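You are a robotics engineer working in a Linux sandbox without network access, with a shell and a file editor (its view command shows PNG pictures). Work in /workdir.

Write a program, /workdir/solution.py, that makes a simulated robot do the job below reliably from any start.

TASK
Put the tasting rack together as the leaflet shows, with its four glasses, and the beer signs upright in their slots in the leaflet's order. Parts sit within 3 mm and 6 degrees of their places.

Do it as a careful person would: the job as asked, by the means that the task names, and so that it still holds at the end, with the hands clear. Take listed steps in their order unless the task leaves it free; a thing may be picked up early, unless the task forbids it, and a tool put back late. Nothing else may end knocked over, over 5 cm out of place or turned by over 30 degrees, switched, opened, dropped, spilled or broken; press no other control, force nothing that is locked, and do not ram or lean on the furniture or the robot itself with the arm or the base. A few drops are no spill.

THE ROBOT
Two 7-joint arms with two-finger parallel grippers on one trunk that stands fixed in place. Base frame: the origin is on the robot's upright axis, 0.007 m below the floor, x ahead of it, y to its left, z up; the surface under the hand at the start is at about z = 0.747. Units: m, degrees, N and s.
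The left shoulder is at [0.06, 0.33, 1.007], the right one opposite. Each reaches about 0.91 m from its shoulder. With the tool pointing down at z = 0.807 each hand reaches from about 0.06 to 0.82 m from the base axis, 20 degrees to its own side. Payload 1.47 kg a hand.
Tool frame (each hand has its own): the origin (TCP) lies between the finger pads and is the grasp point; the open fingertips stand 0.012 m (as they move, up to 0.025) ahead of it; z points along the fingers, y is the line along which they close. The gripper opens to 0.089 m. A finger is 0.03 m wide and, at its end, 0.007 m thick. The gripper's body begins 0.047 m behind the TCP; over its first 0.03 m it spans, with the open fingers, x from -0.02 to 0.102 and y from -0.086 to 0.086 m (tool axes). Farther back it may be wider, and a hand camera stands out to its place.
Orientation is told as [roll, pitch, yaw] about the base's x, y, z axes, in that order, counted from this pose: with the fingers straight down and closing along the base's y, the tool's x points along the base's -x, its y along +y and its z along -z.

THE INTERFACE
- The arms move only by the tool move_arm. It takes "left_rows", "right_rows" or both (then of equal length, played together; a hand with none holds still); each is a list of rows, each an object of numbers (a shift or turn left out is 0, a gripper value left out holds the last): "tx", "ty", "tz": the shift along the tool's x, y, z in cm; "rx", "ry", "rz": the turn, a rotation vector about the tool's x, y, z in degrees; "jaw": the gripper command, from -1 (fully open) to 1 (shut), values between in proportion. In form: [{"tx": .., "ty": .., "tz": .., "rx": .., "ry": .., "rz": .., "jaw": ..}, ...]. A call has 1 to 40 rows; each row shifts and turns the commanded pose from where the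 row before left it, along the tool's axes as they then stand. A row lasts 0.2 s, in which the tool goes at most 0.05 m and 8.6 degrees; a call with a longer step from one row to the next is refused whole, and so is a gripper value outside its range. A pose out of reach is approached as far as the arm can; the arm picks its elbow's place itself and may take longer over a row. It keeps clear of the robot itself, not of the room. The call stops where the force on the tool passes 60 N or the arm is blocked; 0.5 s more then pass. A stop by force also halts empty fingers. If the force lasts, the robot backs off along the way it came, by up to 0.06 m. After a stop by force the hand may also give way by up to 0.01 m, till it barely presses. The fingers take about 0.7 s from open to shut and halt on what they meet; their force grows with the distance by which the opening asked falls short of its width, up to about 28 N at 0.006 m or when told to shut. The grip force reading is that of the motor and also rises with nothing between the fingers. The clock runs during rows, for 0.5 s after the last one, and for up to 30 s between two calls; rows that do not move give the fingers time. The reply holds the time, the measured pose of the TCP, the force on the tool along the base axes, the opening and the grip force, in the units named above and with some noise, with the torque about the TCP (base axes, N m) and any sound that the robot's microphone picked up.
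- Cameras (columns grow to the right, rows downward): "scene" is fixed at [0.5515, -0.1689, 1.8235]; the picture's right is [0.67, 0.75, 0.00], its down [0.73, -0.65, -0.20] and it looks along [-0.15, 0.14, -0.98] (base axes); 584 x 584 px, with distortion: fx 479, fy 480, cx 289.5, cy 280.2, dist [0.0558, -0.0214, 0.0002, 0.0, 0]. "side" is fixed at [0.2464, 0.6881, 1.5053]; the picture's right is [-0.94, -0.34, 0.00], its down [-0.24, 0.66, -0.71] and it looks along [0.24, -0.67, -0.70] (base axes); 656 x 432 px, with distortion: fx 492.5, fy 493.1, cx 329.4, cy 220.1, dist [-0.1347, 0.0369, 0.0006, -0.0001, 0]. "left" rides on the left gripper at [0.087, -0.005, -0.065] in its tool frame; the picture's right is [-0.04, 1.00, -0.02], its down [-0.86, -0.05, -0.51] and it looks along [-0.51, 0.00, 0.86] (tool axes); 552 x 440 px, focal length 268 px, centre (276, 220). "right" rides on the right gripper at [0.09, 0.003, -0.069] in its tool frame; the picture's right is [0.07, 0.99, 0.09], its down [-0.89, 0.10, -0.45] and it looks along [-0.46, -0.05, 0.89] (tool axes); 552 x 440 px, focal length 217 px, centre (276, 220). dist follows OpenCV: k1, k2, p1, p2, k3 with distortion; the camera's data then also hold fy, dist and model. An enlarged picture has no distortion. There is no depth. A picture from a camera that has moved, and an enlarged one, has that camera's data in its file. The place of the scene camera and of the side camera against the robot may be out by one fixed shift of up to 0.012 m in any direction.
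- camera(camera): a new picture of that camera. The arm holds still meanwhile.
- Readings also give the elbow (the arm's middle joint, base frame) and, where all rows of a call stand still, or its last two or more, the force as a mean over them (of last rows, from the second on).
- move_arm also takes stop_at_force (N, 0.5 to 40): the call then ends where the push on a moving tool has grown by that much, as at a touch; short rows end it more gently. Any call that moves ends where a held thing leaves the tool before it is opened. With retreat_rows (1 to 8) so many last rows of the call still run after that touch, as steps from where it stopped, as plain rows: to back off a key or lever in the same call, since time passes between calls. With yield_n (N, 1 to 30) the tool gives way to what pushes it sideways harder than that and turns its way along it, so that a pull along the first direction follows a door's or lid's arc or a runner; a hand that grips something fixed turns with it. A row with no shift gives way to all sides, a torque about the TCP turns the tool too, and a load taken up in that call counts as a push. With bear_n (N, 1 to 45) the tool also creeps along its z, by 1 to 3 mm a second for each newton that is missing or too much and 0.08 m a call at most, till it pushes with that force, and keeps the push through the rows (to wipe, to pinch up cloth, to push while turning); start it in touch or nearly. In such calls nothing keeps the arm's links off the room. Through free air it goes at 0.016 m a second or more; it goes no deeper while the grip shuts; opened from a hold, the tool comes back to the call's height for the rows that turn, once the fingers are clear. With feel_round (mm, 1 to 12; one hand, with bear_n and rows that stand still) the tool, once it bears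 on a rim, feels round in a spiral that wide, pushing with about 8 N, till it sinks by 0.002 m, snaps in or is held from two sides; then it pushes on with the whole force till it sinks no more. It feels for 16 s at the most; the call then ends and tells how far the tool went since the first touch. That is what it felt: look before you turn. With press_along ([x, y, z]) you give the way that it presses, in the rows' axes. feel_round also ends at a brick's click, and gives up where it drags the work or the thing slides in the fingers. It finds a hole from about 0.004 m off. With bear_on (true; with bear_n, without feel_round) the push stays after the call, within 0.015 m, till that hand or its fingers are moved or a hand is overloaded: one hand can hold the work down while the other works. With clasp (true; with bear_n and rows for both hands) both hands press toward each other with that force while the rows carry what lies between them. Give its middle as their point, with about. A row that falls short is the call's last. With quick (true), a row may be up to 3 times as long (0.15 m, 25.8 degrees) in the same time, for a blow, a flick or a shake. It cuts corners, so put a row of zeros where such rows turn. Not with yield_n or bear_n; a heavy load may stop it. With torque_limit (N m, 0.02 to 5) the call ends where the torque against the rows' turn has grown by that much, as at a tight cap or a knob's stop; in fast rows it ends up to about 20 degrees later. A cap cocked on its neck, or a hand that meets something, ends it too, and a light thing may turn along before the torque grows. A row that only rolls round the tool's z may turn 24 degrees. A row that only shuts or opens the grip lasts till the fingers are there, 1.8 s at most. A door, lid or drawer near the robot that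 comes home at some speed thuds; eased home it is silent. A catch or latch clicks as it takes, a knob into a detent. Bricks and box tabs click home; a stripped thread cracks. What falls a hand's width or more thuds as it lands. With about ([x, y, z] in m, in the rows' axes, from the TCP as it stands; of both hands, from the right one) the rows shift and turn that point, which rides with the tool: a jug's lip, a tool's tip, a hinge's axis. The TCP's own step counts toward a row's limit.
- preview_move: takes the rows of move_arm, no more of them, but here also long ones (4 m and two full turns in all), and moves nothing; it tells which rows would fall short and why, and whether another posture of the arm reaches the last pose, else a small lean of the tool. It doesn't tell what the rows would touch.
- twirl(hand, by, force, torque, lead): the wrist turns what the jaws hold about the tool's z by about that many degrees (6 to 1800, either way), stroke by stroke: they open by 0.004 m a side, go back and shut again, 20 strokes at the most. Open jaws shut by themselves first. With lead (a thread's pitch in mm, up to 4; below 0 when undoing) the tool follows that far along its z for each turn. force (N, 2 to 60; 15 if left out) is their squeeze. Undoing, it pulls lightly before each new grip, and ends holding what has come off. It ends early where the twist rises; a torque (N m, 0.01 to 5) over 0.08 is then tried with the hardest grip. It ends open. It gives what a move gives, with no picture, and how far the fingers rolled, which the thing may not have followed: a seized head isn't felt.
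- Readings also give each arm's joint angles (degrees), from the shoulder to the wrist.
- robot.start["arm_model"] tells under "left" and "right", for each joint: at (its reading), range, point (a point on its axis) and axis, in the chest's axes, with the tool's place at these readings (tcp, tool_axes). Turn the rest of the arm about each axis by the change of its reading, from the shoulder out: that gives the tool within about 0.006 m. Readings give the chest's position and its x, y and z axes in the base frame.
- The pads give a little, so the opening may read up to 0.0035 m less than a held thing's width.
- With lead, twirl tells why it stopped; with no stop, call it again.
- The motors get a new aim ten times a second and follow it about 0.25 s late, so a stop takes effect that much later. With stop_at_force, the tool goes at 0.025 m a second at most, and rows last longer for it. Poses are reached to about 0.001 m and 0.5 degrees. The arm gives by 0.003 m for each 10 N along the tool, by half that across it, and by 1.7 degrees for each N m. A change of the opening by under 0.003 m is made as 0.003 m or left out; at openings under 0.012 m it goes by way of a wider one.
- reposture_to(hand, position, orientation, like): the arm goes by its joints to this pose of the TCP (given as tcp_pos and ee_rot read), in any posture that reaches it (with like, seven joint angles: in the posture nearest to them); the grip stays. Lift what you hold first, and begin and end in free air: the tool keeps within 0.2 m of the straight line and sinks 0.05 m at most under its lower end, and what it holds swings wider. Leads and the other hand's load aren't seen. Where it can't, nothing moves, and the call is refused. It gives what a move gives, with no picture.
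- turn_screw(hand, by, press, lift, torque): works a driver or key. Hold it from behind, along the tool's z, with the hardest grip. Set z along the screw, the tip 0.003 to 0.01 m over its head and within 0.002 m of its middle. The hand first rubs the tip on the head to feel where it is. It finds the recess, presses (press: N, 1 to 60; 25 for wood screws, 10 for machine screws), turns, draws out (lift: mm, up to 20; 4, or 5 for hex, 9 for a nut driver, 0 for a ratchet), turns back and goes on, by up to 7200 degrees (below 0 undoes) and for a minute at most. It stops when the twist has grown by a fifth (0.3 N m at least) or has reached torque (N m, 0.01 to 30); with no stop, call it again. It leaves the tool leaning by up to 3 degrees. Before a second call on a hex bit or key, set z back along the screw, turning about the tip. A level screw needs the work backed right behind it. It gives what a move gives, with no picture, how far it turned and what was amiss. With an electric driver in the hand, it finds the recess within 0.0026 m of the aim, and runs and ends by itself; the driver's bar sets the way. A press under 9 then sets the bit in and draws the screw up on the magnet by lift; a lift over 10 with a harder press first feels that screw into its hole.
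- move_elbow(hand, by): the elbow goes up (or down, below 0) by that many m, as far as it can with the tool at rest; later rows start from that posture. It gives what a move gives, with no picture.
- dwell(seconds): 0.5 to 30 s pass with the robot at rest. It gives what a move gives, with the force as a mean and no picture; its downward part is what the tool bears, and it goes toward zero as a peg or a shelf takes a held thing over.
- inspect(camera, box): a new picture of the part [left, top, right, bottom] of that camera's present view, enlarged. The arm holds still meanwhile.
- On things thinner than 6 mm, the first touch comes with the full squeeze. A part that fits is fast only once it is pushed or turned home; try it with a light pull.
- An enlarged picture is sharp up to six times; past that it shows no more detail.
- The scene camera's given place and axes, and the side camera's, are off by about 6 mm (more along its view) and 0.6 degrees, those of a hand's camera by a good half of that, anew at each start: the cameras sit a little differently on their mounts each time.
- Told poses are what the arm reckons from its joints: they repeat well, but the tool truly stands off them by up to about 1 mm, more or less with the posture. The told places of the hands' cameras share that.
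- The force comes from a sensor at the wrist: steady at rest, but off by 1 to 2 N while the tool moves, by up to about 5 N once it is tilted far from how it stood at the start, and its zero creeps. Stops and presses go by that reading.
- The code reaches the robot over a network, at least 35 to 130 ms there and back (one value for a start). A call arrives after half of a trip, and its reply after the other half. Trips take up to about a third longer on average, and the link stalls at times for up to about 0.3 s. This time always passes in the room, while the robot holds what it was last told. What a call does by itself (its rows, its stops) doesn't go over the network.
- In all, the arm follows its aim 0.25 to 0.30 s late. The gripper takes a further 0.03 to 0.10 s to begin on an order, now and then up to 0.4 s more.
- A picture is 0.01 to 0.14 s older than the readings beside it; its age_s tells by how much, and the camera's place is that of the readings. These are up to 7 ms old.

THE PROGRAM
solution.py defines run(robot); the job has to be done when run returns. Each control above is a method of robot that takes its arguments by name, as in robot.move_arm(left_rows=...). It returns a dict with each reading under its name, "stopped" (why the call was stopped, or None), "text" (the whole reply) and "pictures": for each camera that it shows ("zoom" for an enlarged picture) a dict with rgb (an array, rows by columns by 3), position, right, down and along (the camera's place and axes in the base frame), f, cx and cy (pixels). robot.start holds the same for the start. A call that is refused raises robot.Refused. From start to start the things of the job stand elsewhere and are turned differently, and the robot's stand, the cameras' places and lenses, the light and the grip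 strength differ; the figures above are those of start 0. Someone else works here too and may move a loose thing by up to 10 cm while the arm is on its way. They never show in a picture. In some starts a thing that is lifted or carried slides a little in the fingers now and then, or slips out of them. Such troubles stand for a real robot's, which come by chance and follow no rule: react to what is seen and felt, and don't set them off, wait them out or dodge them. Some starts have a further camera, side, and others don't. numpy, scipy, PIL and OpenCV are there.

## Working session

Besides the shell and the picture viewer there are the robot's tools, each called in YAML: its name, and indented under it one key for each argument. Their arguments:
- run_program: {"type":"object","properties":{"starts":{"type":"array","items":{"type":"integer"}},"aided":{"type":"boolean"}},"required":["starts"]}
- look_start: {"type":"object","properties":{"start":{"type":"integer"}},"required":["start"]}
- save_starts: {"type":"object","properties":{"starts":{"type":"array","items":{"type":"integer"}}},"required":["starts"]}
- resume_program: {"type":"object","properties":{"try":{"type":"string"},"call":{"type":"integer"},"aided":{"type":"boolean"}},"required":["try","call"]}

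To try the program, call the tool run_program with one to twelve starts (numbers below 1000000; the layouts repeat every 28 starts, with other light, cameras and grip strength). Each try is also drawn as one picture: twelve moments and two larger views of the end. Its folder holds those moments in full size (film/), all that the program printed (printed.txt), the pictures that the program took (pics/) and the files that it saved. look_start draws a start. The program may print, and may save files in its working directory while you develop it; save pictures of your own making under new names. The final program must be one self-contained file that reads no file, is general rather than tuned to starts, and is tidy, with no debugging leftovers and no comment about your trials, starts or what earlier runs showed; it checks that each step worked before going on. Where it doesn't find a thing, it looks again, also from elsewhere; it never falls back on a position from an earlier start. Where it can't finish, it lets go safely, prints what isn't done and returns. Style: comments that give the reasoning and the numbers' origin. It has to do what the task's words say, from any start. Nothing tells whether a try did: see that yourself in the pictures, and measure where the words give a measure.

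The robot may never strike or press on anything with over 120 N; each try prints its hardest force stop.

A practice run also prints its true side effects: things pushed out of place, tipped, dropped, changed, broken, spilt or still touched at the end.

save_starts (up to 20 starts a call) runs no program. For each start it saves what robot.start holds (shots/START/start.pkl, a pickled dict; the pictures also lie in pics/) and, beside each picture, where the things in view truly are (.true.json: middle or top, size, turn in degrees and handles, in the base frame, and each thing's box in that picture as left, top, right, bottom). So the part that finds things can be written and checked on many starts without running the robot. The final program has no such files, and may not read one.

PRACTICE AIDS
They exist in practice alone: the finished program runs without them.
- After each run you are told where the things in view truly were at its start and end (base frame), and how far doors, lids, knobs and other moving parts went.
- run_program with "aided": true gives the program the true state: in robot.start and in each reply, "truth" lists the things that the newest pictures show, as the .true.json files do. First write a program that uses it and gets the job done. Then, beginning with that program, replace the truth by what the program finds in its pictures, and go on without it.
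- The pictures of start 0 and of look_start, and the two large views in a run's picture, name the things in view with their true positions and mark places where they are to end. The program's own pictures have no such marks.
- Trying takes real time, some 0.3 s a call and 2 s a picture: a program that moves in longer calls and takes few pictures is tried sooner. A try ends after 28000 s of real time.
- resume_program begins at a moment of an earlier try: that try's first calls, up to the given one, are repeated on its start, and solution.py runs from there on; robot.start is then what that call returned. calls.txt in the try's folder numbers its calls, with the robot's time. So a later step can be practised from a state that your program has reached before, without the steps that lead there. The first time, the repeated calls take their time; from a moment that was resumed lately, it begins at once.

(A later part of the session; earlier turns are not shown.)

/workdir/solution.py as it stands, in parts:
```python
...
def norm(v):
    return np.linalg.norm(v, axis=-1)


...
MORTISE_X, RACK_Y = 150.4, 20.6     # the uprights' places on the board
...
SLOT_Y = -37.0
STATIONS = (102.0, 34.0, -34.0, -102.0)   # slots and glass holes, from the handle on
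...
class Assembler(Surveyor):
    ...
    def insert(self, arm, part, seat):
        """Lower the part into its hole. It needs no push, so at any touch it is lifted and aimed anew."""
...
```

```bash
cd /workdir && ls runs/043_start303 runs/043_start303/film; cat dev/dbg.py | head -120
```

```text
runs/043_start303:
calls.txt
film
film.png
pics
printed.txt
solution.py

runs/043_start303/film:
00_0s.png
01_43s.png
02_67s.png
03_113s.png
04_136s.png
05_194s.png
06_248s.png
07_336s.png
08_441s.png
09_671s.png
10_789s.png
11_885s.png

import pickle,time,traceback,sys
np.set_printoptions(precision=3,suppress=True,linewidth=200)
LOG=open('log.txt','w'); REC=[]; ST=dict(truth=[],t=0,n=0,J=None)
def log(*a): print('%4d %5.0f'%(ST['n'],ST['t']),*a,file=LOG,flush=True)
def mmdeg(T):
    s=six_of(T); return np.round(np.r_[s[:3]/MM,s[3:]/DEG],1)
def camname(v): return [c for c,m in ST['J'].rig.mounts.items() if m is v.mount][0]
def pack(v):
    if 'pack' not in v._derived: v._derived['pack']=cv2.imencode('.png',v.rgb)[1]
    return dict(rgb=v._derived['pack'],told=v.told,focal=v.focal,centre=v.centre,dist=v.distortion,cam=camname(v),wobble=v.wobble.T,screens=v.screens)
class Spy:
    def __init__(s,r): s._r=r; s.start=r.start; s.Refused=r.Refused
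    def __getattr__(s,n):
        f=getattr(s._r,n)
        def g(**k):
            ST['n']+=1; r=f(**k)
            if 'time' in r: ST['t']=r['time']; ST['last']=r
            if r.get('truth') and n in('camera','inspect'): ST['truth']=[t for t in ST['truth'] if ST.get('tn')==ST['n']-1]+r['truth']; ST['tn']=ST['n']
            return r
        return g
def edge(a):
    J=ST['J']
    if J.table is None: return 0
    l=apply(inverse(J.table[0]),a.posture.centres[2:]); return -(np.maximum(l[:,0]-J.table[1][0],np.abs(l[:,1])-J.table[1][1])+a.posture.radii[2:]).max()/MM
_f=Arm.follow
def follow(self,poses,width=None,**o):
    if not poses: return None
    r=_f(self,poses,width,**o); p=Posture(self.shoulder,self.tool); L=ST['last']
    log('   ',self.side[0],len(poses),np.round(self.tool[:3,3],4),'e',mmdeg(inverse(poses[-1])@self.tool)[:3],'w%.1f'%(self.width/MM),'F',np.array(L[self.side+'_ft_force']),'M',L[self.side+'_wrist_torque'],'spin %.0f'%(p.spin/DEG),'elb %.0f'%((self.posture.elbow-p.elbow)[1]*self.outward/MM),'edge %.0f'%edge(self),'j3 %.0f j6 %.0f'%(self.joints[2],self.joints[5]),'gap %.0f'%(self.posture.gap(self.other.posture)/MM),o or '',(r or '')[:200],[l for l in L['text'].split('\n') if 'sound' in l or 'heard' in l] or '')
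    return r
Arm.follow=follow
def bodies_of(J): return [J.leaflet,J.paddle,J.block,J.rest,J.rail,*J.uprights,*J.signs,*J.glasses]
def snap(tag,views,**k):
    J=ST['J']; B=bodies_of(J)
    REC.append(dict(tag=tag,n=ST['n'],views=[pack(v) for v in views],T=[b.T for b in B],known=[b in J.known for b in B],mounts={c:m.T for c,m in J.rig.mounts.items()},size=J.size.mm,lsize=J.leaflet.size.mm,table=J.table,table_z=J.table_z,truth=ST['truth'],**{a:(B.index(b) if isinstance(b,Body) else b) for a,b in k.items()}))
def terr(b):
    c=b.corners(); c=(c.min(0)+c.max(0))/2
    T=[t for t in ST['truth'] if t['name'].endswith(b.name)]
    return min((np.round((c-t['centre'])/MM,1) for t in T),key=norm) if T else ''
def wrapm(cls,name,pre=None,post=None):
    f=getattr(cls,name)
    def g(self,*a,**k):
        c=pre(self,*a,**k) if pre else None
        r=f(self,*a,**k)
        if post: post(self,c,r,*a,**k)
        return r
    setattr(cls,name,g)
def sup(J,views,b): return [(camname(v)[0],'%.2f/%d'%support([v],b,J.known)) for v in views]
def pre_m(J,views,part,*loose): snap('measure',views,part=part,prior=loose); return part.T
wrapm(Assembler,'measure',pre_m,lambda J,T,r,views,part,*a: log('  measure#%d'%(len(REC)-1),part.name,mmdeg(inverse(T)@part.T),sup(J,views,part),terr(part)))
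def pre_h(J,views,h): snap('holder',views,part=h); return h.T
wrapm(Assembler,'follow_holder',pre_h,lambda J,T,r,views,h: log('  '+h.name+'#%d'%(len(REC)-1),mmdeg(inverse(T)@h.T)[[0,1,5]],sup(J,views,h),[mmdeg(v.wobble.T)[:3] for v in views]))
wrapm(Planner,'first_leg',None,lambda P,c,r,seat: r and log('PLAN',P.part.name,'%.2f'%r.cost,r.arm.side,'w%.0f'%(r.grasp.width/MM),r.grasp.kind,np.round(r.grasp.T[:3,3]/MM),'from',r.source[:3,3],'to',r.seat.T[:3,3],r.seat.holder and r.seat.holder.name,'RELAY'*int(norm(r.seat.T[:3,3]-seat.T[:3,3])>0.002)))
wrapm(Assembler,'inspect',None,lambda J,c,r,part,seat: log('SITS',part.name,mmdeg(inverse(seat.T)@part.T),bool(part.seat)))
wrapm(Arm,'reposture',None,lambda a,c,r,q: log('    repost',a.side[0],q,a.joints,a.tool[:3,3]))
def pre_c(J,views,p,g):
    if ST.get('fp'): p.T=g; snap('guess',views,part=p)
wrapm(Surveyor,'confirm',pre_c,lambda J,c,r,views,p,g: ST.get('fp') and log('   guess#%d'%(len(REC)-1),'%.2f'%r,p.T[:3,3],np.round(p.T[2,:3],2),''.join(camname(v)[0] for v in views),terr(p)))
wrapm(Surveyor,'find_part',lambda J,*a:ST.update(fp=1),lambda J,c,r,p,*a:(ST.update(fp=0),r and log('FOUND',p.name,p.T[:3,3],np.round(p.T[2,:3],1),terr(p))))
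wrapm(Surveyor,'resting_guesses',lambda J,v,p,*a:snap('resting',v,part=p,args=a),lambda J,c,r,v,p,*a:log('resting#%d'%(len(REC)-1),a[0],len(r)))
wrapm(Surveyor,'find_fallen',lambda J,v,p,*a:(snap('fallen',v,part=p,args=a),log('fallen#%d'%(len(REC)-1),a[1])))
for n in ('find_holder','find_glasses','first_look'):
    wrapm(Surveyor,n,lambda J,v,*a,n=n,**k:snap(n,v,**({'part':a[0],'args':a[1:]} if a else {})),lambda J,c,r,v,*a,n=n,**k: log(n+'#%d'%(len(REC)-1),r,len(v),(a[0].name,a[0].T[:3,3],'lean %.0f'%(lean_of(a[0].T)/DEG),sup(J,v,a[0]),terr(a[0])) if a else ''))
wrapm(Surveyor,'read_leaflet',None,lambda J,c,r,*a: log('leaflet',a,None if r is None else np.round(r).tolist()))
wrapm(Surveyor,'sign_colours',None,lambda J,c,r,*a: log('colours',None if r is None else np.round(r).tolist()))
_ds=drawn_signs
def drawn_signs(v,l): snap('leaflet',[v]); return _ds(v,l)
_lh=lettering_height
def lettering_height(v,s,b): snap('lettering',[v],part=s); r=_lh(v,s,b); log('lettering#%d'%(len(REC)-1),r); return r
wrapm(Surveyor,'gauge_cameras',None,lambda J,c,r: log('gauged',r,len(J.gauged),'size %.4f z %.4f'%(J.size.mm/MM,J.table_z),'wob',np.max([np.abs(mmdeg(v.wobble.T)) for v in J.gauged],0)))
wrapm(Surveyor,'gauge',lambda J,v:snap('gauge',[v]),lambda J,c,r,v: log('  gauge#%d'%(len(REC)-1),r,sup(J,[v],J.paddle),mmdeg(v.wobble.T),mmdeg(v.mount.T),'size %.4f z %.4f'%(J.size.mm/MM,J.table_z)))
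wrapm(Mover,'__init__',lambda J,r: ST.update(J=J))
wrapm(Assembler,'review',None,lambda J,c,r: log('review',r))
wrapm(Mishap,'__init__',lambda m,*a: log('MISHAP',*a))
def verdict(robot):
    J=ST['J']; TR={}
    for c in ('scene','left','right'):
        for t in robot.camera(camera=c).get('truth') or []: TR[t['name'],tuple(t['centre'])]=t
    TR=list(TR.values()); P=[t for t in TR if 'paddle' in t['name']]
    if not P: return 'no truth'
    mm=J.size.mm; yaw=yaw_of(J.paddle.T); U=[t['centre'] for t in TR if 'upright' in t['name']]
    if len(U)==2: yaw+=wrap(np.arctan2(*np.subtract(*U)[1::-1])-yaw,np.pi)
    F=flat([*P[0]['centre'][:2],P[0]['foot_top_z'][1]],yaw)@shift(x=-41*mm)
    if len(U)==2:
        d=apply(inverse(F),np.mean(U,0))-np.array([0,RACK_Y,21])*mm
        if norm(d)<0.003: F=F@shift(*d[:2])
    want={'upright':[(x,RACK_Y,21) for x in(-MORTISE_X,MORTISE_X)],'rail':[(0,RACK_Y,48.1)],'sign':[(x,SLOT_Y,12.4) for x in STATIONS],'glass':[(x,RACK_Y,47.3) for x in STATIONS]}
    out=[]; order=''; ok=abs(wrap(yaw/DEG-P[0]['yaw'],180))<2
    for n,W in want.items():
        C=[t for t in TR if t['name'].endswith(n)]; e=[]
        for w in W:
            if not C: e.append(999); continue
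            d=[norm(apply(inverse(F),t['centre'])-np.array(w)*mm)/MM for t in C]; t=C[int(np.argmin(d))]
            e.append(round(min(d),1)); ok&=t['tilt']<=5 or (n in('upright','rail') and t['tilt']>=175)
            if n=='sign': order+=t['name'][0]+('/%d'%t['tilt'] if t['tilt'] else '')
        out.append(n[0]+str(e)); ok&=max(e)<3
    return ('OK ' if ok else 'BAD ')+order+' '+' '.join(out).replace('np.float64','')
_run=run
def run(robot):
    t0=time.process_time()
    try: _run(Spy(robot))
    except Exception as e:
        log(traceback.format_exc()); print('CRASH',repr(e))
    log('cpu',time.process_time()-t0)
    pickle.dump(REC,open('rec.pkl','wb'))
    v=verdict(robot); log('VERDICT',v); print(v)
```

View /workdir/runs/043_start303/film.png

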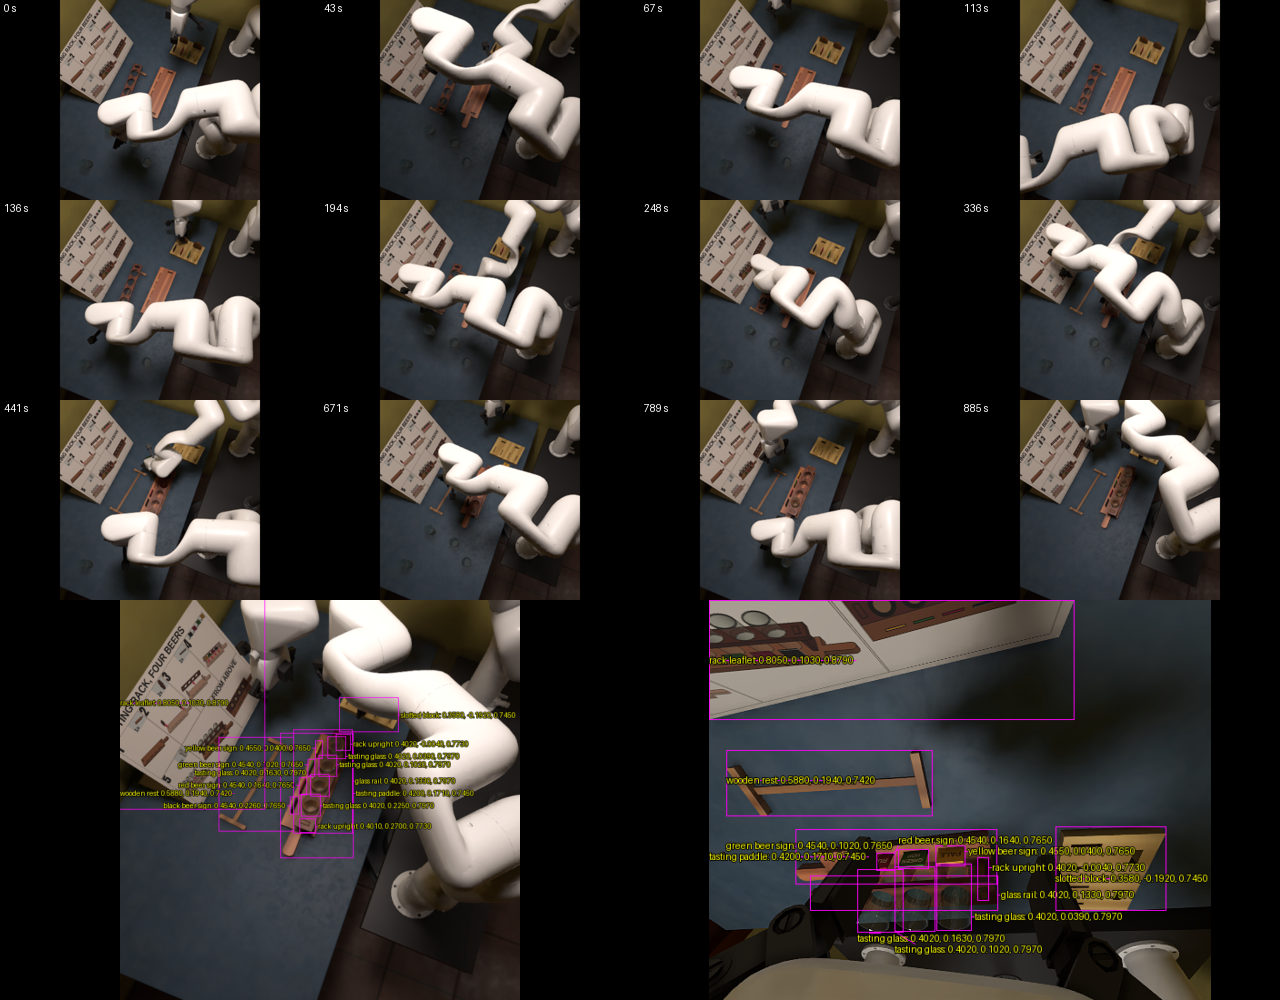

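```bash
cd /workdir && grep -n "^RACK_Y\|^MORTISE_X\|^SLOT_Y\|^STATIONS" solution.py; cat > dev/endcheck.py <<'E'
import sys,numpy as np
sys.path.insert(0,'/workdir')
from solution import RACK_Y,MORTISE_X,SLOT_Y,STATIONS
from scipy.optimize import least_squares
# line: start | paddle x y yaw | uprights 2x(x y yaw) | rail x y yaw | glasses 4x(x y) | signs 4x(letter x y yaw)
for line in sys.stdin:
    if not line.strip(): continue
    s,p,u,r,g,sg=[a.split() for a in line.split('|')]
    p=np.array(p,float);u=np.array(u,float).reshape(2,3);r=np.array(r,float);g=np.array(g,float).reshape(4,2)
    names=sg[::4]; sg=np.array([a for i,a in enumerate(sg) if i%4],float).reshape(4,3)
    def res(q):
        k,dy=q;a=np.radians(p[2]+dy);R=np.array([[np.cos(a),-np.sin(a)],[np.sin(a),np.cos(a)]])
        loc=lambda P:(np.atleast_2d(P)[:,:2]-p[:2])@R+[41*k,0]
        out=[]
        for P,W in((u,[(x,RACK_Y) for x in(-MORTISE_X,MORTISE_X)]),(r,[(0,RACK_Y)]),(g,[(x,RACK_Y) for x in sorted(STATIONS)]),(sg,[(x,SLOT_Y) for x in sorted(STATIONS)])):
            L=loc(P);o=np.argsort(L[:,0]);out.append(L[o]-np.array(W)*k)
        res.o=o
        return np.vstack(out).ravel()
    f=least_squares(res,[1,0],bounds=([.8,-.5],[1.2,.5]));e=np.linalg.norm(res(f.x).reshape(-1,2),axis=1)
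    ang=np.abs((np.r_[u[:,2],r[2],sg[:,2]]-p[2]+90)%180-90).max()
    print(s[0],'max off %.1f mm, %.0f deg'%(e.max(),ang),'from handle:',''.join(names[i] for i in res.o[::-1]),'layout',int(s[0])%28)
E
python3 dev/endcheck.py <<'E'
292|311 120 84|268 -77 84 302 237 -96|285 80 84|281 43 289 114 297 186 273 -28|r 333 -33 83 g 341 37 -96 y 349 109 -96 b 357 179 84
293|496 166 -91|520 353 89 515 60 89|518 207 -91|516 107 518 173 519 305 518 239|r 463 307 89 g 462 240 89 y 461 175 89 b 459 108 -91
294|512 123 -79|497 303 101 551 26 101|524 164 101|531 132 518 195 543 70 506 258|r 452 249 -79 g 465 186 101 y 477 123 -79 b 489 60 101
295|513 50 -73|476 244 107 566 -50 -73|521 97 -73|511 129 490 196 552 -4 531 62|r 434 179 -72 g 454 113 -73 y 475 46 -73 b 495 -20 -73
296|487 -45 -92|513 145 88 504 -154 88|509 -5 88|508 -39 507 -106 509 28 512 95|r 454 99 -92 g 452 31 -92 y 450 -37 88 b 448 -104 88
297|484 44 -103|542 212 78 481 -59 77|511 76 77|532 168 505 45 519 106 491 -16|r 480 180 77 g 466 119 -103 y 452 58 77 b 439 -3 77
298|578 -67 -76|550 123 105 625 -167 105|587 -22 -75|596 -55 563 77 580 11 614 -121|r 507 63 104 g 524 -3 -76 y 541 -68 105 b 557 -134 -76
299|588 -55 -70|544 128 110 644 -148 110|594 -10 110|629 -105 583 21 560 83 605 -43|r 507 64 -70 g 529 2 -70 y 552 -60 110 b 575 -124 110
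300|525 -40 -105|597 140 -105 516 -150 74|556 -5 -105|529 -105 584 93 548 -39 566 27|r 527 109 -106 g 510 43 74 y 492 -22 -106 b 474 -88 74
301|513 0 -87|525 198 92 539 -112 93|532 43 93|536 -62 533 8 527 147 531 77|y 468 146 92 g 471 76 93 r 475 6 -87 b 478 -64 -88
302|402 116 110|451 -74 110 345 212 110|398 69 110|434 -28 410 37 363 166 385 100|r 488 -7 110 g 465 57 110 y 441 122 -69 b 417 186 -69
303|420 171 90|402 -4 90 401 270 -90|402 133 90|402 39 402 163 402 102 402 225|y 455 40 -90 g 454 102 90 r 454 164 90 b 454 226 90
E
for s in 293 303; do ls runs/043_start$s/pics/*.png | tail -12; done; cat dev/mont.py
```

```text
116:MORTISE_X, RACK_Y = 150.4, 20.6     # the uprights' places on the board
118:SLOT_Y = -37.0
119:STATIONS = (102.0, 34.0, -34.0, -102.0)   # slots and glass holes, from the handle on
292 max off 1.1 mm, 1 deg from handle: bygr layout 12
293 max off 1.8 mm, 0 deg from handle: bygr layout 13
294 max off 1.7 mm, 0 deg from handle: bygr layout 14
295 max off 1.0 mm, 1 deg from handle: bygr layout 15
296 max off 1.5 mm, 0 deg from handle: bygr layout 16
297 max off 1.6 mm, 1 deg from handle: bygr layout 17
298 max off 1.5 mm, 1 deg from handle: bygr layout 18
299 max off 2.0 mm, 0 deg from handle: bygr layout 19
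300 max off 1.7 mm, 1 deg from handle: bygr layout 20
301 max off 1.1 mm, 1 deg from handle: brgy layout 21
302 max off 2.5 mm, 1 deg from handle: bygr layout 22
303 max off 2.0 mm, 0 deg from handle: brgy layout 23
runs/043_start293/pics/385_zoom.png
runs/043_start293/pics/391_zoom.png
runs/043_start293/pics/392_zoom.png
runs/043_start293/pics/399_zoom.png
runs/043_start293/pics/400_zoom.png
runs/043_start293/pics/403_zoom.png
runs/043_start293/pics/409_zoom.png
runs/043_start293/pics/410_zoom.png
runs/043_start293/pics/416_zoom.png
runs/043_start293/pics/417_zoom.png
runs/043_start293/pics/421_zoom.png
runs/043_start293/pics/422_zoom.png
runs/043_start303/pics/429_zoom.png
runs/043_start303/pics/435_zoom.png
runs/043_start303/pics/436_zoom.png
runs/043_start303/pics/443_zoom.png
runs/043_start303/pics/444_zoom.png
runs/043_start303/pics/449_zoom.png
runs/043_start303/pics/455_zoom.png
runs/043_start303/pics/456_zoom.png
runs/043_start303/pics/463_zoom.png
runs/043_start303/pics/464_zoom.png
runs/043_start303/pics/467_zoom.png
runs/043_start303/pics/468_zoom.png
import sys
from PIL import Image, ImageDraw
def mont(files,cols=3,out='/workdir/dev/m.png',w=None,rot=0):
    ims=[Image.open(f).convert('RGB') if isinstance(f,str) else Image.fromarray(f) for f in files]
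    if rot: ims=[i.rotate(rot,expand=True) for i in ims]
    if w: ims=[i.resize((w,int(i.height*w/i.width)),Image.LANCZOS) for i in ims]
    W=max(i.width for i in ims); H=max(i.height for i in ims)
    M=Image.new('RGB',(W*min(cols,len(ims)),H*((len(ims)+cols-1)//cols)))
    for k,i in enumerate(ims):
        M.paste(i,(W*(k%cols),H*(k//cols)))
        if isinstance(files[k],str): ImageDraw.Draw(M).text((W*(k%cols)+2,H*(k//cols)+2),'/'.join(files[k].replace('/pics','').split('/')[-2:]),fill=(255,255,0))
    M.save(out)
if __name__=='__main__':
    a=sys.argv[1:]; kw={}
    while a[0].startswith('-'):
        kw[a[0][1:]]=int(a[1]); a=a[2:]
    mont(a,**kw)
```

```bash
cd /workdir && grep -h VERDICT runs/02[6-9]_*/log.txt runs/030_*/log.txt | python3 -c "
import sys,re,numpy as np
D={k:[] for k in 'ursg'}
for l in sys.stdin:
    for k,v in re.findall(r' ([ursg])\[([^\]]*)\]',l):
        D[k]+= [float(x) for x in re.findall(r'[0-9.]+',v)]
for k,v in D.items(): print(k,len(v),np.percentile(v,[50,90,99,100]))
"; python3 dev/mont.py -cols 3 -w 500 runs/043_start293/pics/{416,417,421,422}_zoom.png runs/043_start303/pics/{463,464,467,468}_zoom.png
```

```text
u 120 [0.5 1.1 1.3 1.3]
r 60 [0.95  1.4   1.541 1.6  ]
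s 240 [0.8 1.2 1.7 1.9]
g 240 [1.2 1.9 2.5 2.7]
```

View /workdir/dev/m.png

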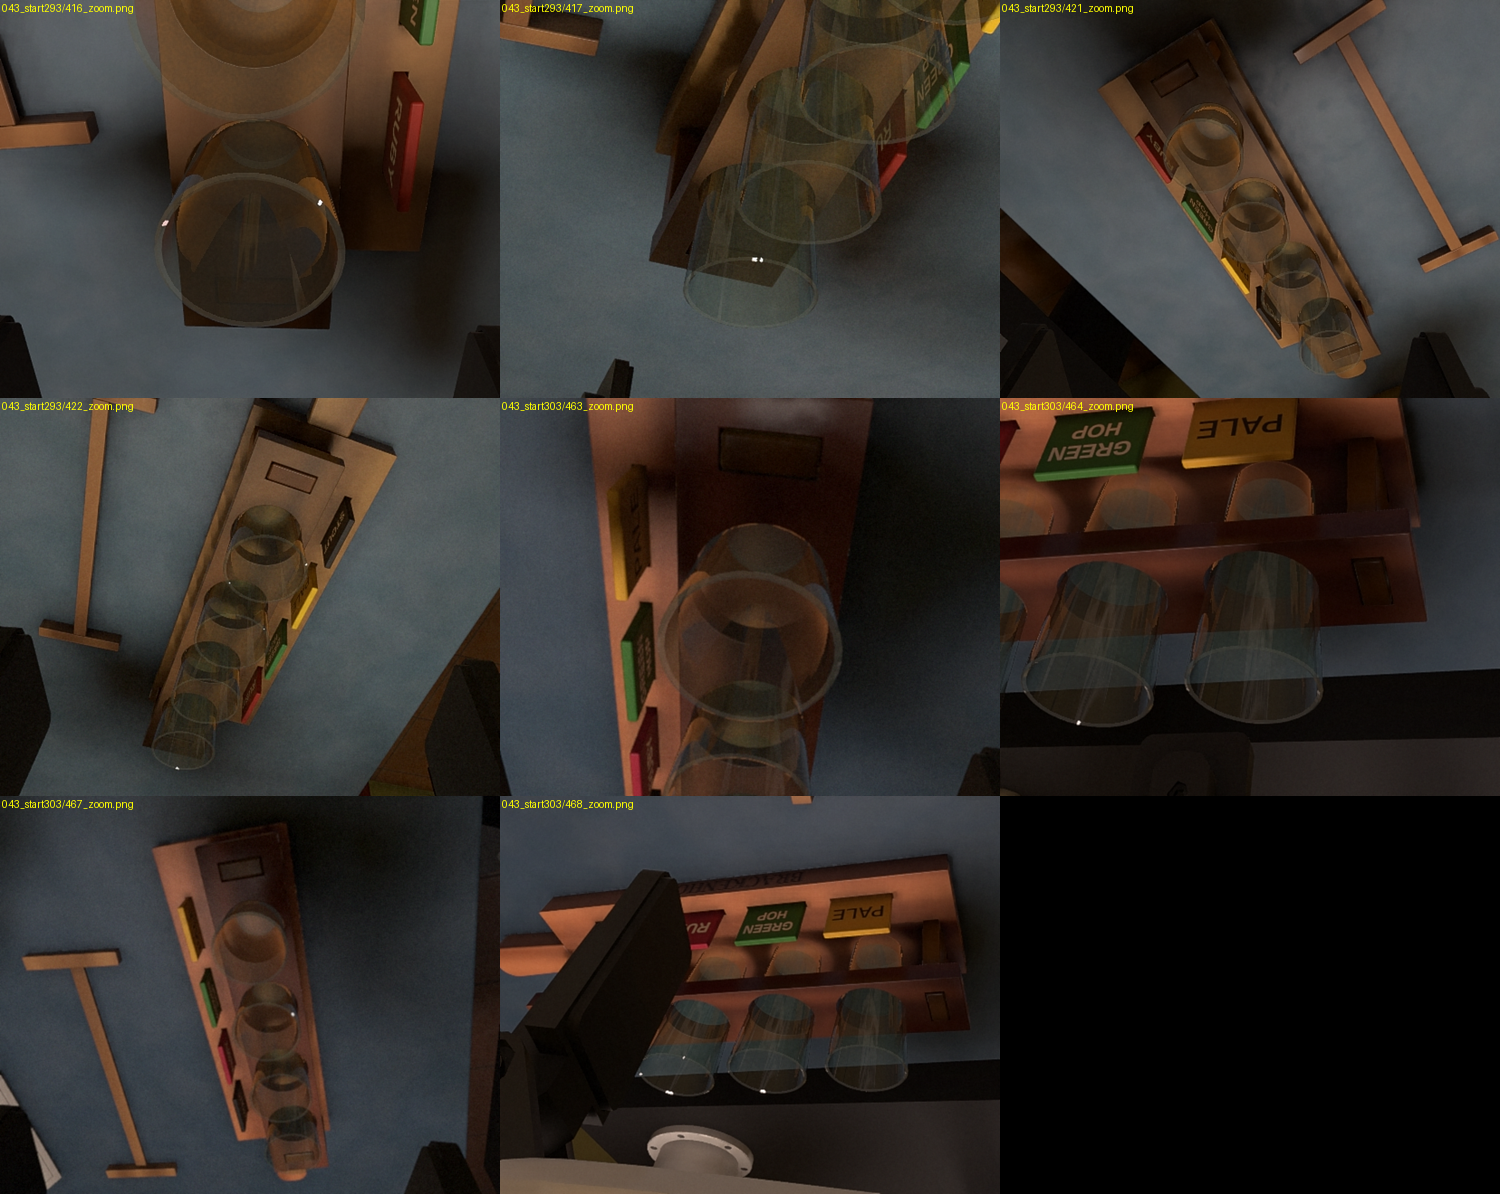

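```bash
cd /workdir && sed -n 1,260p solution.py
```

```text
"""Assembles the tasting rack in the leaflet's steps: uprights, rail, beer signs, glasses.

The holes have only 1.3 mm of play, less than the cameras' told places are off. So the cameras are first
gauged on the paddle, and each thing is then measured by fitting its shape to the edges in enlarged pictures.
One hand carries a part while the other one watches it from the side. Nothing is pushed in: at any touch the
part is lifted and aimed anew. Each step is checked, and a part that slips or is moved is searched for.
"""

import collections
import contextlib
import copy
import functools
import itertools

import cv2
import numpy as np
from scipy.spatial.transform import Rotation

MM = 0.001
DEG = np.pi / 180
X, Y, Z = np.eye(3)


# ---------------------------------------------------------------------------
# Frames (4 x 4 matrices; metres and radians throughout)
# ---------------------------------------------------------------------------

def frame(position=(0, 0, 0), rotation=None):
    T = np.eye(4)
    T[:3, 3] = position
    if rotation is not None:
        T[:3, :3] = rotation
    return T


def shift(x=0.0, y=0.0, z=0.0):
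    return frame((x, y, z))


def turn(vector):
    return frame(rotation=Rotation.from_rotvec(vector).as_matrix())


def flat(position, yaw):
    """A level frame at this position."""
    return frame(position) @ turn(Z * yaw)


def nudge(six):
    """The frame of a shift (first three) and a rotation vector (last three)."""
    return frame(six[:3]) @ turn(six[3:])


def six_of(T):
    return np.r_[T[:3, 3], Rotation.from_matrix(T[:3, :3]).as_rotvec()]


def inverse(T):
    return frame(-T[:3, :3].T @ T[:3, 3], T[:3, :3].T)


def apply(T, points):
    return np.asarray(points) @ T[:3, :3].T + T[:3, 3]


def yaw_of(T):
    return np.arctan2(T[1, 0], T[0, 0])


def lean_of(T):
    """The angle between a frame's z and the vertical."""
    return np.arccos(np.clip(T[2, 2], -1, 1))


def wrap(angle, period=2 * np.pi):
    return (angle + period / 2) % period - period / 2


def norm(v):
    return np.linalg.norm(v, axis=-1)


def unit(v):
    return v / np.maximum(norm(v), 1e-12)[..., None]


def dot(a, b):
    return (a * b).sum(-1)


def ring(centre, radius):
    """Twelve points on a level circle."""
    return np.array([apply(flat(centre, degrees * DEG), X * radius) for degrees in range(0, 360, 30)])


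def best_of(scored):
    """The tuple with the highest first item."""
    return max(scored, key=lambda item: item[0])


def spread(x, y, z, rx, ry, rz):
    """Standard deviations of a pose along and about its own axes, given in mm and degrees."""
    return np.array([x * MM, y * MM, z * MM, rx * DEG, ry * DEG, rz * DEG])


# ---------------------------------------------------------------------------
# The kit's shapes
# ---------------------------------------------------------------------------
# Proportions in mm for a kit whose rail is 340 mm long, measured in enlarged
# pictures. All parts of a kit share one size factor, which is found by looking.

SIZE_ABOUT = 0.98 * MM              # the kits differ from that by up to 8 percent
BOARD = (340.0, 113.1, 18.4)        # the paddle without its handle
HANDLE = (82.0, 35.0)
MORTISE = (13.6, 32.0)
MORTISE_X, RACK_Y = 150.4, 20.6     # the uprights' places on the board
SLOT = (48.8, 6.45)
SLOT_Y = -37.0
STATIONS = (102.0, 34.0, -34.0, -102.0)   # slots and glass holes, from the handle on
RAIL = (339.6, 59.7, 12.2)
RAIL_MORTISE = (13.6, 32.0)
HOLE_RADIUS = 24.9
UPRIGHT = (60.0, 12.3, 42.0)        # between its shoulders
TENON = (30.6, 13.0)                # width and length, the same at both ends
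SIGN = (47.5, 5.2, 43.4)
SIGN_DEPTH = 9.3                    # how deep a sign stands in a slot
GLASS = (20.2, 27.1, 94.6)          # radius at the foot and at the rim, height
GLASS_WALL = 2.1
BLOCK = (148.5, 202.4, 18.4)
STOCK = [(46.4, y, 90) for y in (-51.5, 51.5)] + [(-36.0, y, 0) for y in (-81, -27, 27, 81)]   # its slots
BEVEL = 1.2
SHEET = (448.0, 320.0)              # the leaflet, which has a size factor of its own
SHEET_LEAN = 60 * DEG
PANEL = ((-140.0, 85.0), (-5.0, 165.0))   # the part of the sheet in which the finished rack is drawn
DRAWING = [(-103, 57), (8, 33), (13, 40), (37, 34), (43, 38), (43, 46), (21, 50), (22, 58), (17, 61), (21, 73),
           (-90, 97), (-97, 84), (-93, 77), (-103, 62)]   # the outline of that drawing's wooden parts
DRAWN_SIGNS = np.linspace((-12, 51), (-78, 66), 4)        # the middles of its signs, from the handle on

TAPS = np.linspace(-0.4, 0.4, 5)    # where a piece of edge is sampled, along its length


class Shape:
    """A thing's form, in nominal mm. A box is its middle and its half size."""

    def __init__(self):
        self.lines, self.rings = [], []                 # its sharp edges
        self.solids = []                                # boxes that hide what is behind them
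        self.keep_out = []                              # further boxes that a hand must not enter
        self.patterned = []                             # boxes that show more edges than the shape has
        self._pieces = {}

    def line(self, a, b, normals, widths, bevel=0.0):
        """An edge between two faces, with their outward normals and their widths."""
        self.lines.append((np.array(a, float), np.array(b, float), np.array(normals, float), widths, bevel))

    def box(self, centre, size, bevel=0.0, without=None):
        """A solid box; the edges round the face whose normal is `without` are left out."""
        centre, half = np.array(centre, float), np.array(size) / 2
        self.solids.append((centre, half))
        for k in range(3):
            i, j = (k + 1) % 3, (k + 2) % 3
            for si, sj in itertools.product((-1, 1), repeat=2):
                normals = np.eye(3)[[i, j]] * [[si], [sj]]
                if without is not None and (normals @ without).max() > 0.5:
                    continue
                middle, along = centre + normals.sum(0) * half, np.eye(3)[k] * half
                self.line(middle - along, middle + along, normals, (size[j], size[i]), bevel)

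    def pocket(self, x, y, size, depth):
        """The rim of a rectangular hole in the face z = 0."""
        for k, side in itertools.product((0, 1), (-1, 1)):
            out, along = np.eye(3)[k] * side, np.eye(3)[1 - k] * size[1 - k] / 2
            middle = np.array([x, y, 0]) + out * size[k] / 2
            self.line(middle - along, middle + along, (Z, -out), (10.0, depth))

    def pieces(self, length, eye):
        """The edges cut into pieces: sample points, face normals, face widths, bevel, the edge's number."""
        if length not in self._pieces:
            parts = [cut_line(*line, length) for line in self.lines]
            parts += [cut_ring(*circle, length) for circle in self.rings]
            self._pieces[length] = joined(parts)
        return self._pieces[length]


def joined(parts):
    numbers = np.repeat(np.arange(len(parts)), [len(part[0]) for part in parts])
    return [np.concatenate(column) for column in zip(*parts)] + [numbers]


def cut_line(a, b, normals, widths, bevel, length):
    trim = unit(b - a) * max(bevel, 0.1 * length)       # corners are blurred or rounded
    a, b = a + trim, b - trim
    n = max(1, int(round(norm(b - a) / length)))
    t = (np.arange(n)[:, None] + 0.5 + TAPS) / n
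    return (a + t[..., None] * (b - a), np.tile(normals, (n, 1, 1)),
            np.tile(np.array(widths, float), (n, 1)), np.full(n, bevel))


def cut_ring(centre, radius, up, outward, widths, length):
    """A level circle between a flat face (normal `up` * z) and a wall (`outward` = 1 or -1)."""
    n = max(12, int(round(2 * np.pi * radius / length)))
    angle = (np.arange(n)[:, None] + TAPS) * 2 * np.pi / n
    radial = np.stack([np.cos(angle), np.sin(angle), 0 * angle], -1)
    normals = np.stack([np.tile(Z * up, (n, 1)), outward * radial[:, 2]], 1)
    return centre + radius * radial, normals, np.tile(np.array(widths, float), (n, 1)), np.zeros(n)


class GlassShape(Shape):
    """A see-through cone, origin under its foot. Its outline depends on the eye's place."""

    def __init__(self):
        super().__init__()
        foot, rim, height = GLASS
        self.keep_out = [(Z * height / 2, np.array([a * rim, b * rim, height / 2])) for a, b in ((1, 0.6), (0.6, 1))]
        self.patterned = self.keep_out
        # For rough searches it has 12 facets, whose upper and lower edges show from every side.
        for degrees in range(0, 360, 30):
            before, out, after, following = (turn(Z * (degrees + k) * DEG)[:3, 0] for k in (-15, 0, 15, 30))
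            self.line(out * foot, out * rim + Z * height, (before, after), (0, 0))
            for radius, z in ((foot, 0.0), (rim, height)):
                self.line(out * radius + Z * z, following * radius + Z * z, (Z, -Z), (0, 0))

    def pieces(self, length, eye):
        foot, rim, height = GLASS
        wide = (99.0, 99.0)
        parts = [cut_ring(Z * height, rim, 1, 1, wide, length),
                 cut_ring(Z * height, rim - GLASS_WALL, 1, -1, wide, length)]
        slope = (rim - foot) / height
        grazing = (foot + slope * eye[2]) / max(norm(eye[:2]), 1e-6)
        if grazing < 0.97:
            base = cut_ring(Z * 0.0, foot, -1, 1, wide, length)
            base[1][:, 1] = unit(base[1][:, 1] - slope * Z)
            parts.append(base)
            for side in (-1, 1):
                angle = np.arctan2(eye[1], eye[0]) + side * np.arccos(max(grazing, -1))
                out = np.array([np.cos(angle), np.sin(angle), 0])
                parts.append(cut_line(out * foot, out * rim + Z * height,
                                      np.array([unit(eye), -unit(eye)]), wide, 0.0, length))
        return joined(parts)


def paddle_shape():
    """Origin in the middle of the board's top, x toward the handle, the slots at -y."""
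    shape = Shape()
    shape.box((0, 0, -BOARD[2] / 2), BOARD)
    handle = np.array([(BOARD[0] + HANDLE[0]) / 2, 0, -BOARD[2] / 2]), np.array([*HANDLE, BOARD[2] + 2]) / 2
    shape.solids.append(handle)
    shape.patterned = [handle]
    for x in (-MORTISE_X, MORTISE_X):
        shape.pocket(x, RACK_Y, MORTISE, TENON[1])
    for x in STATIONS:
        shape.pocket(x, SLOT_Y, SLOT, SIGN_DEPTH)
    return shape


def rail_shape():
    """Origin in the middle of its top, x along it."""
    shape = Shape()
    shape.box((0, 0, -RAIL[2] / 2), RAIL)
    for x in (-MORTISE_X, MORTISE_X):
```

```bash
cd /workdir && python3 dev/mont.py -cols 4 -w 380 $(ls runs/043_start303/pics/*zoom.png | tail -24 | head -12) $(ls runs/043_start293/pics/*zoom.png | tail -20 | head -8)
```

```text
(no output)
```

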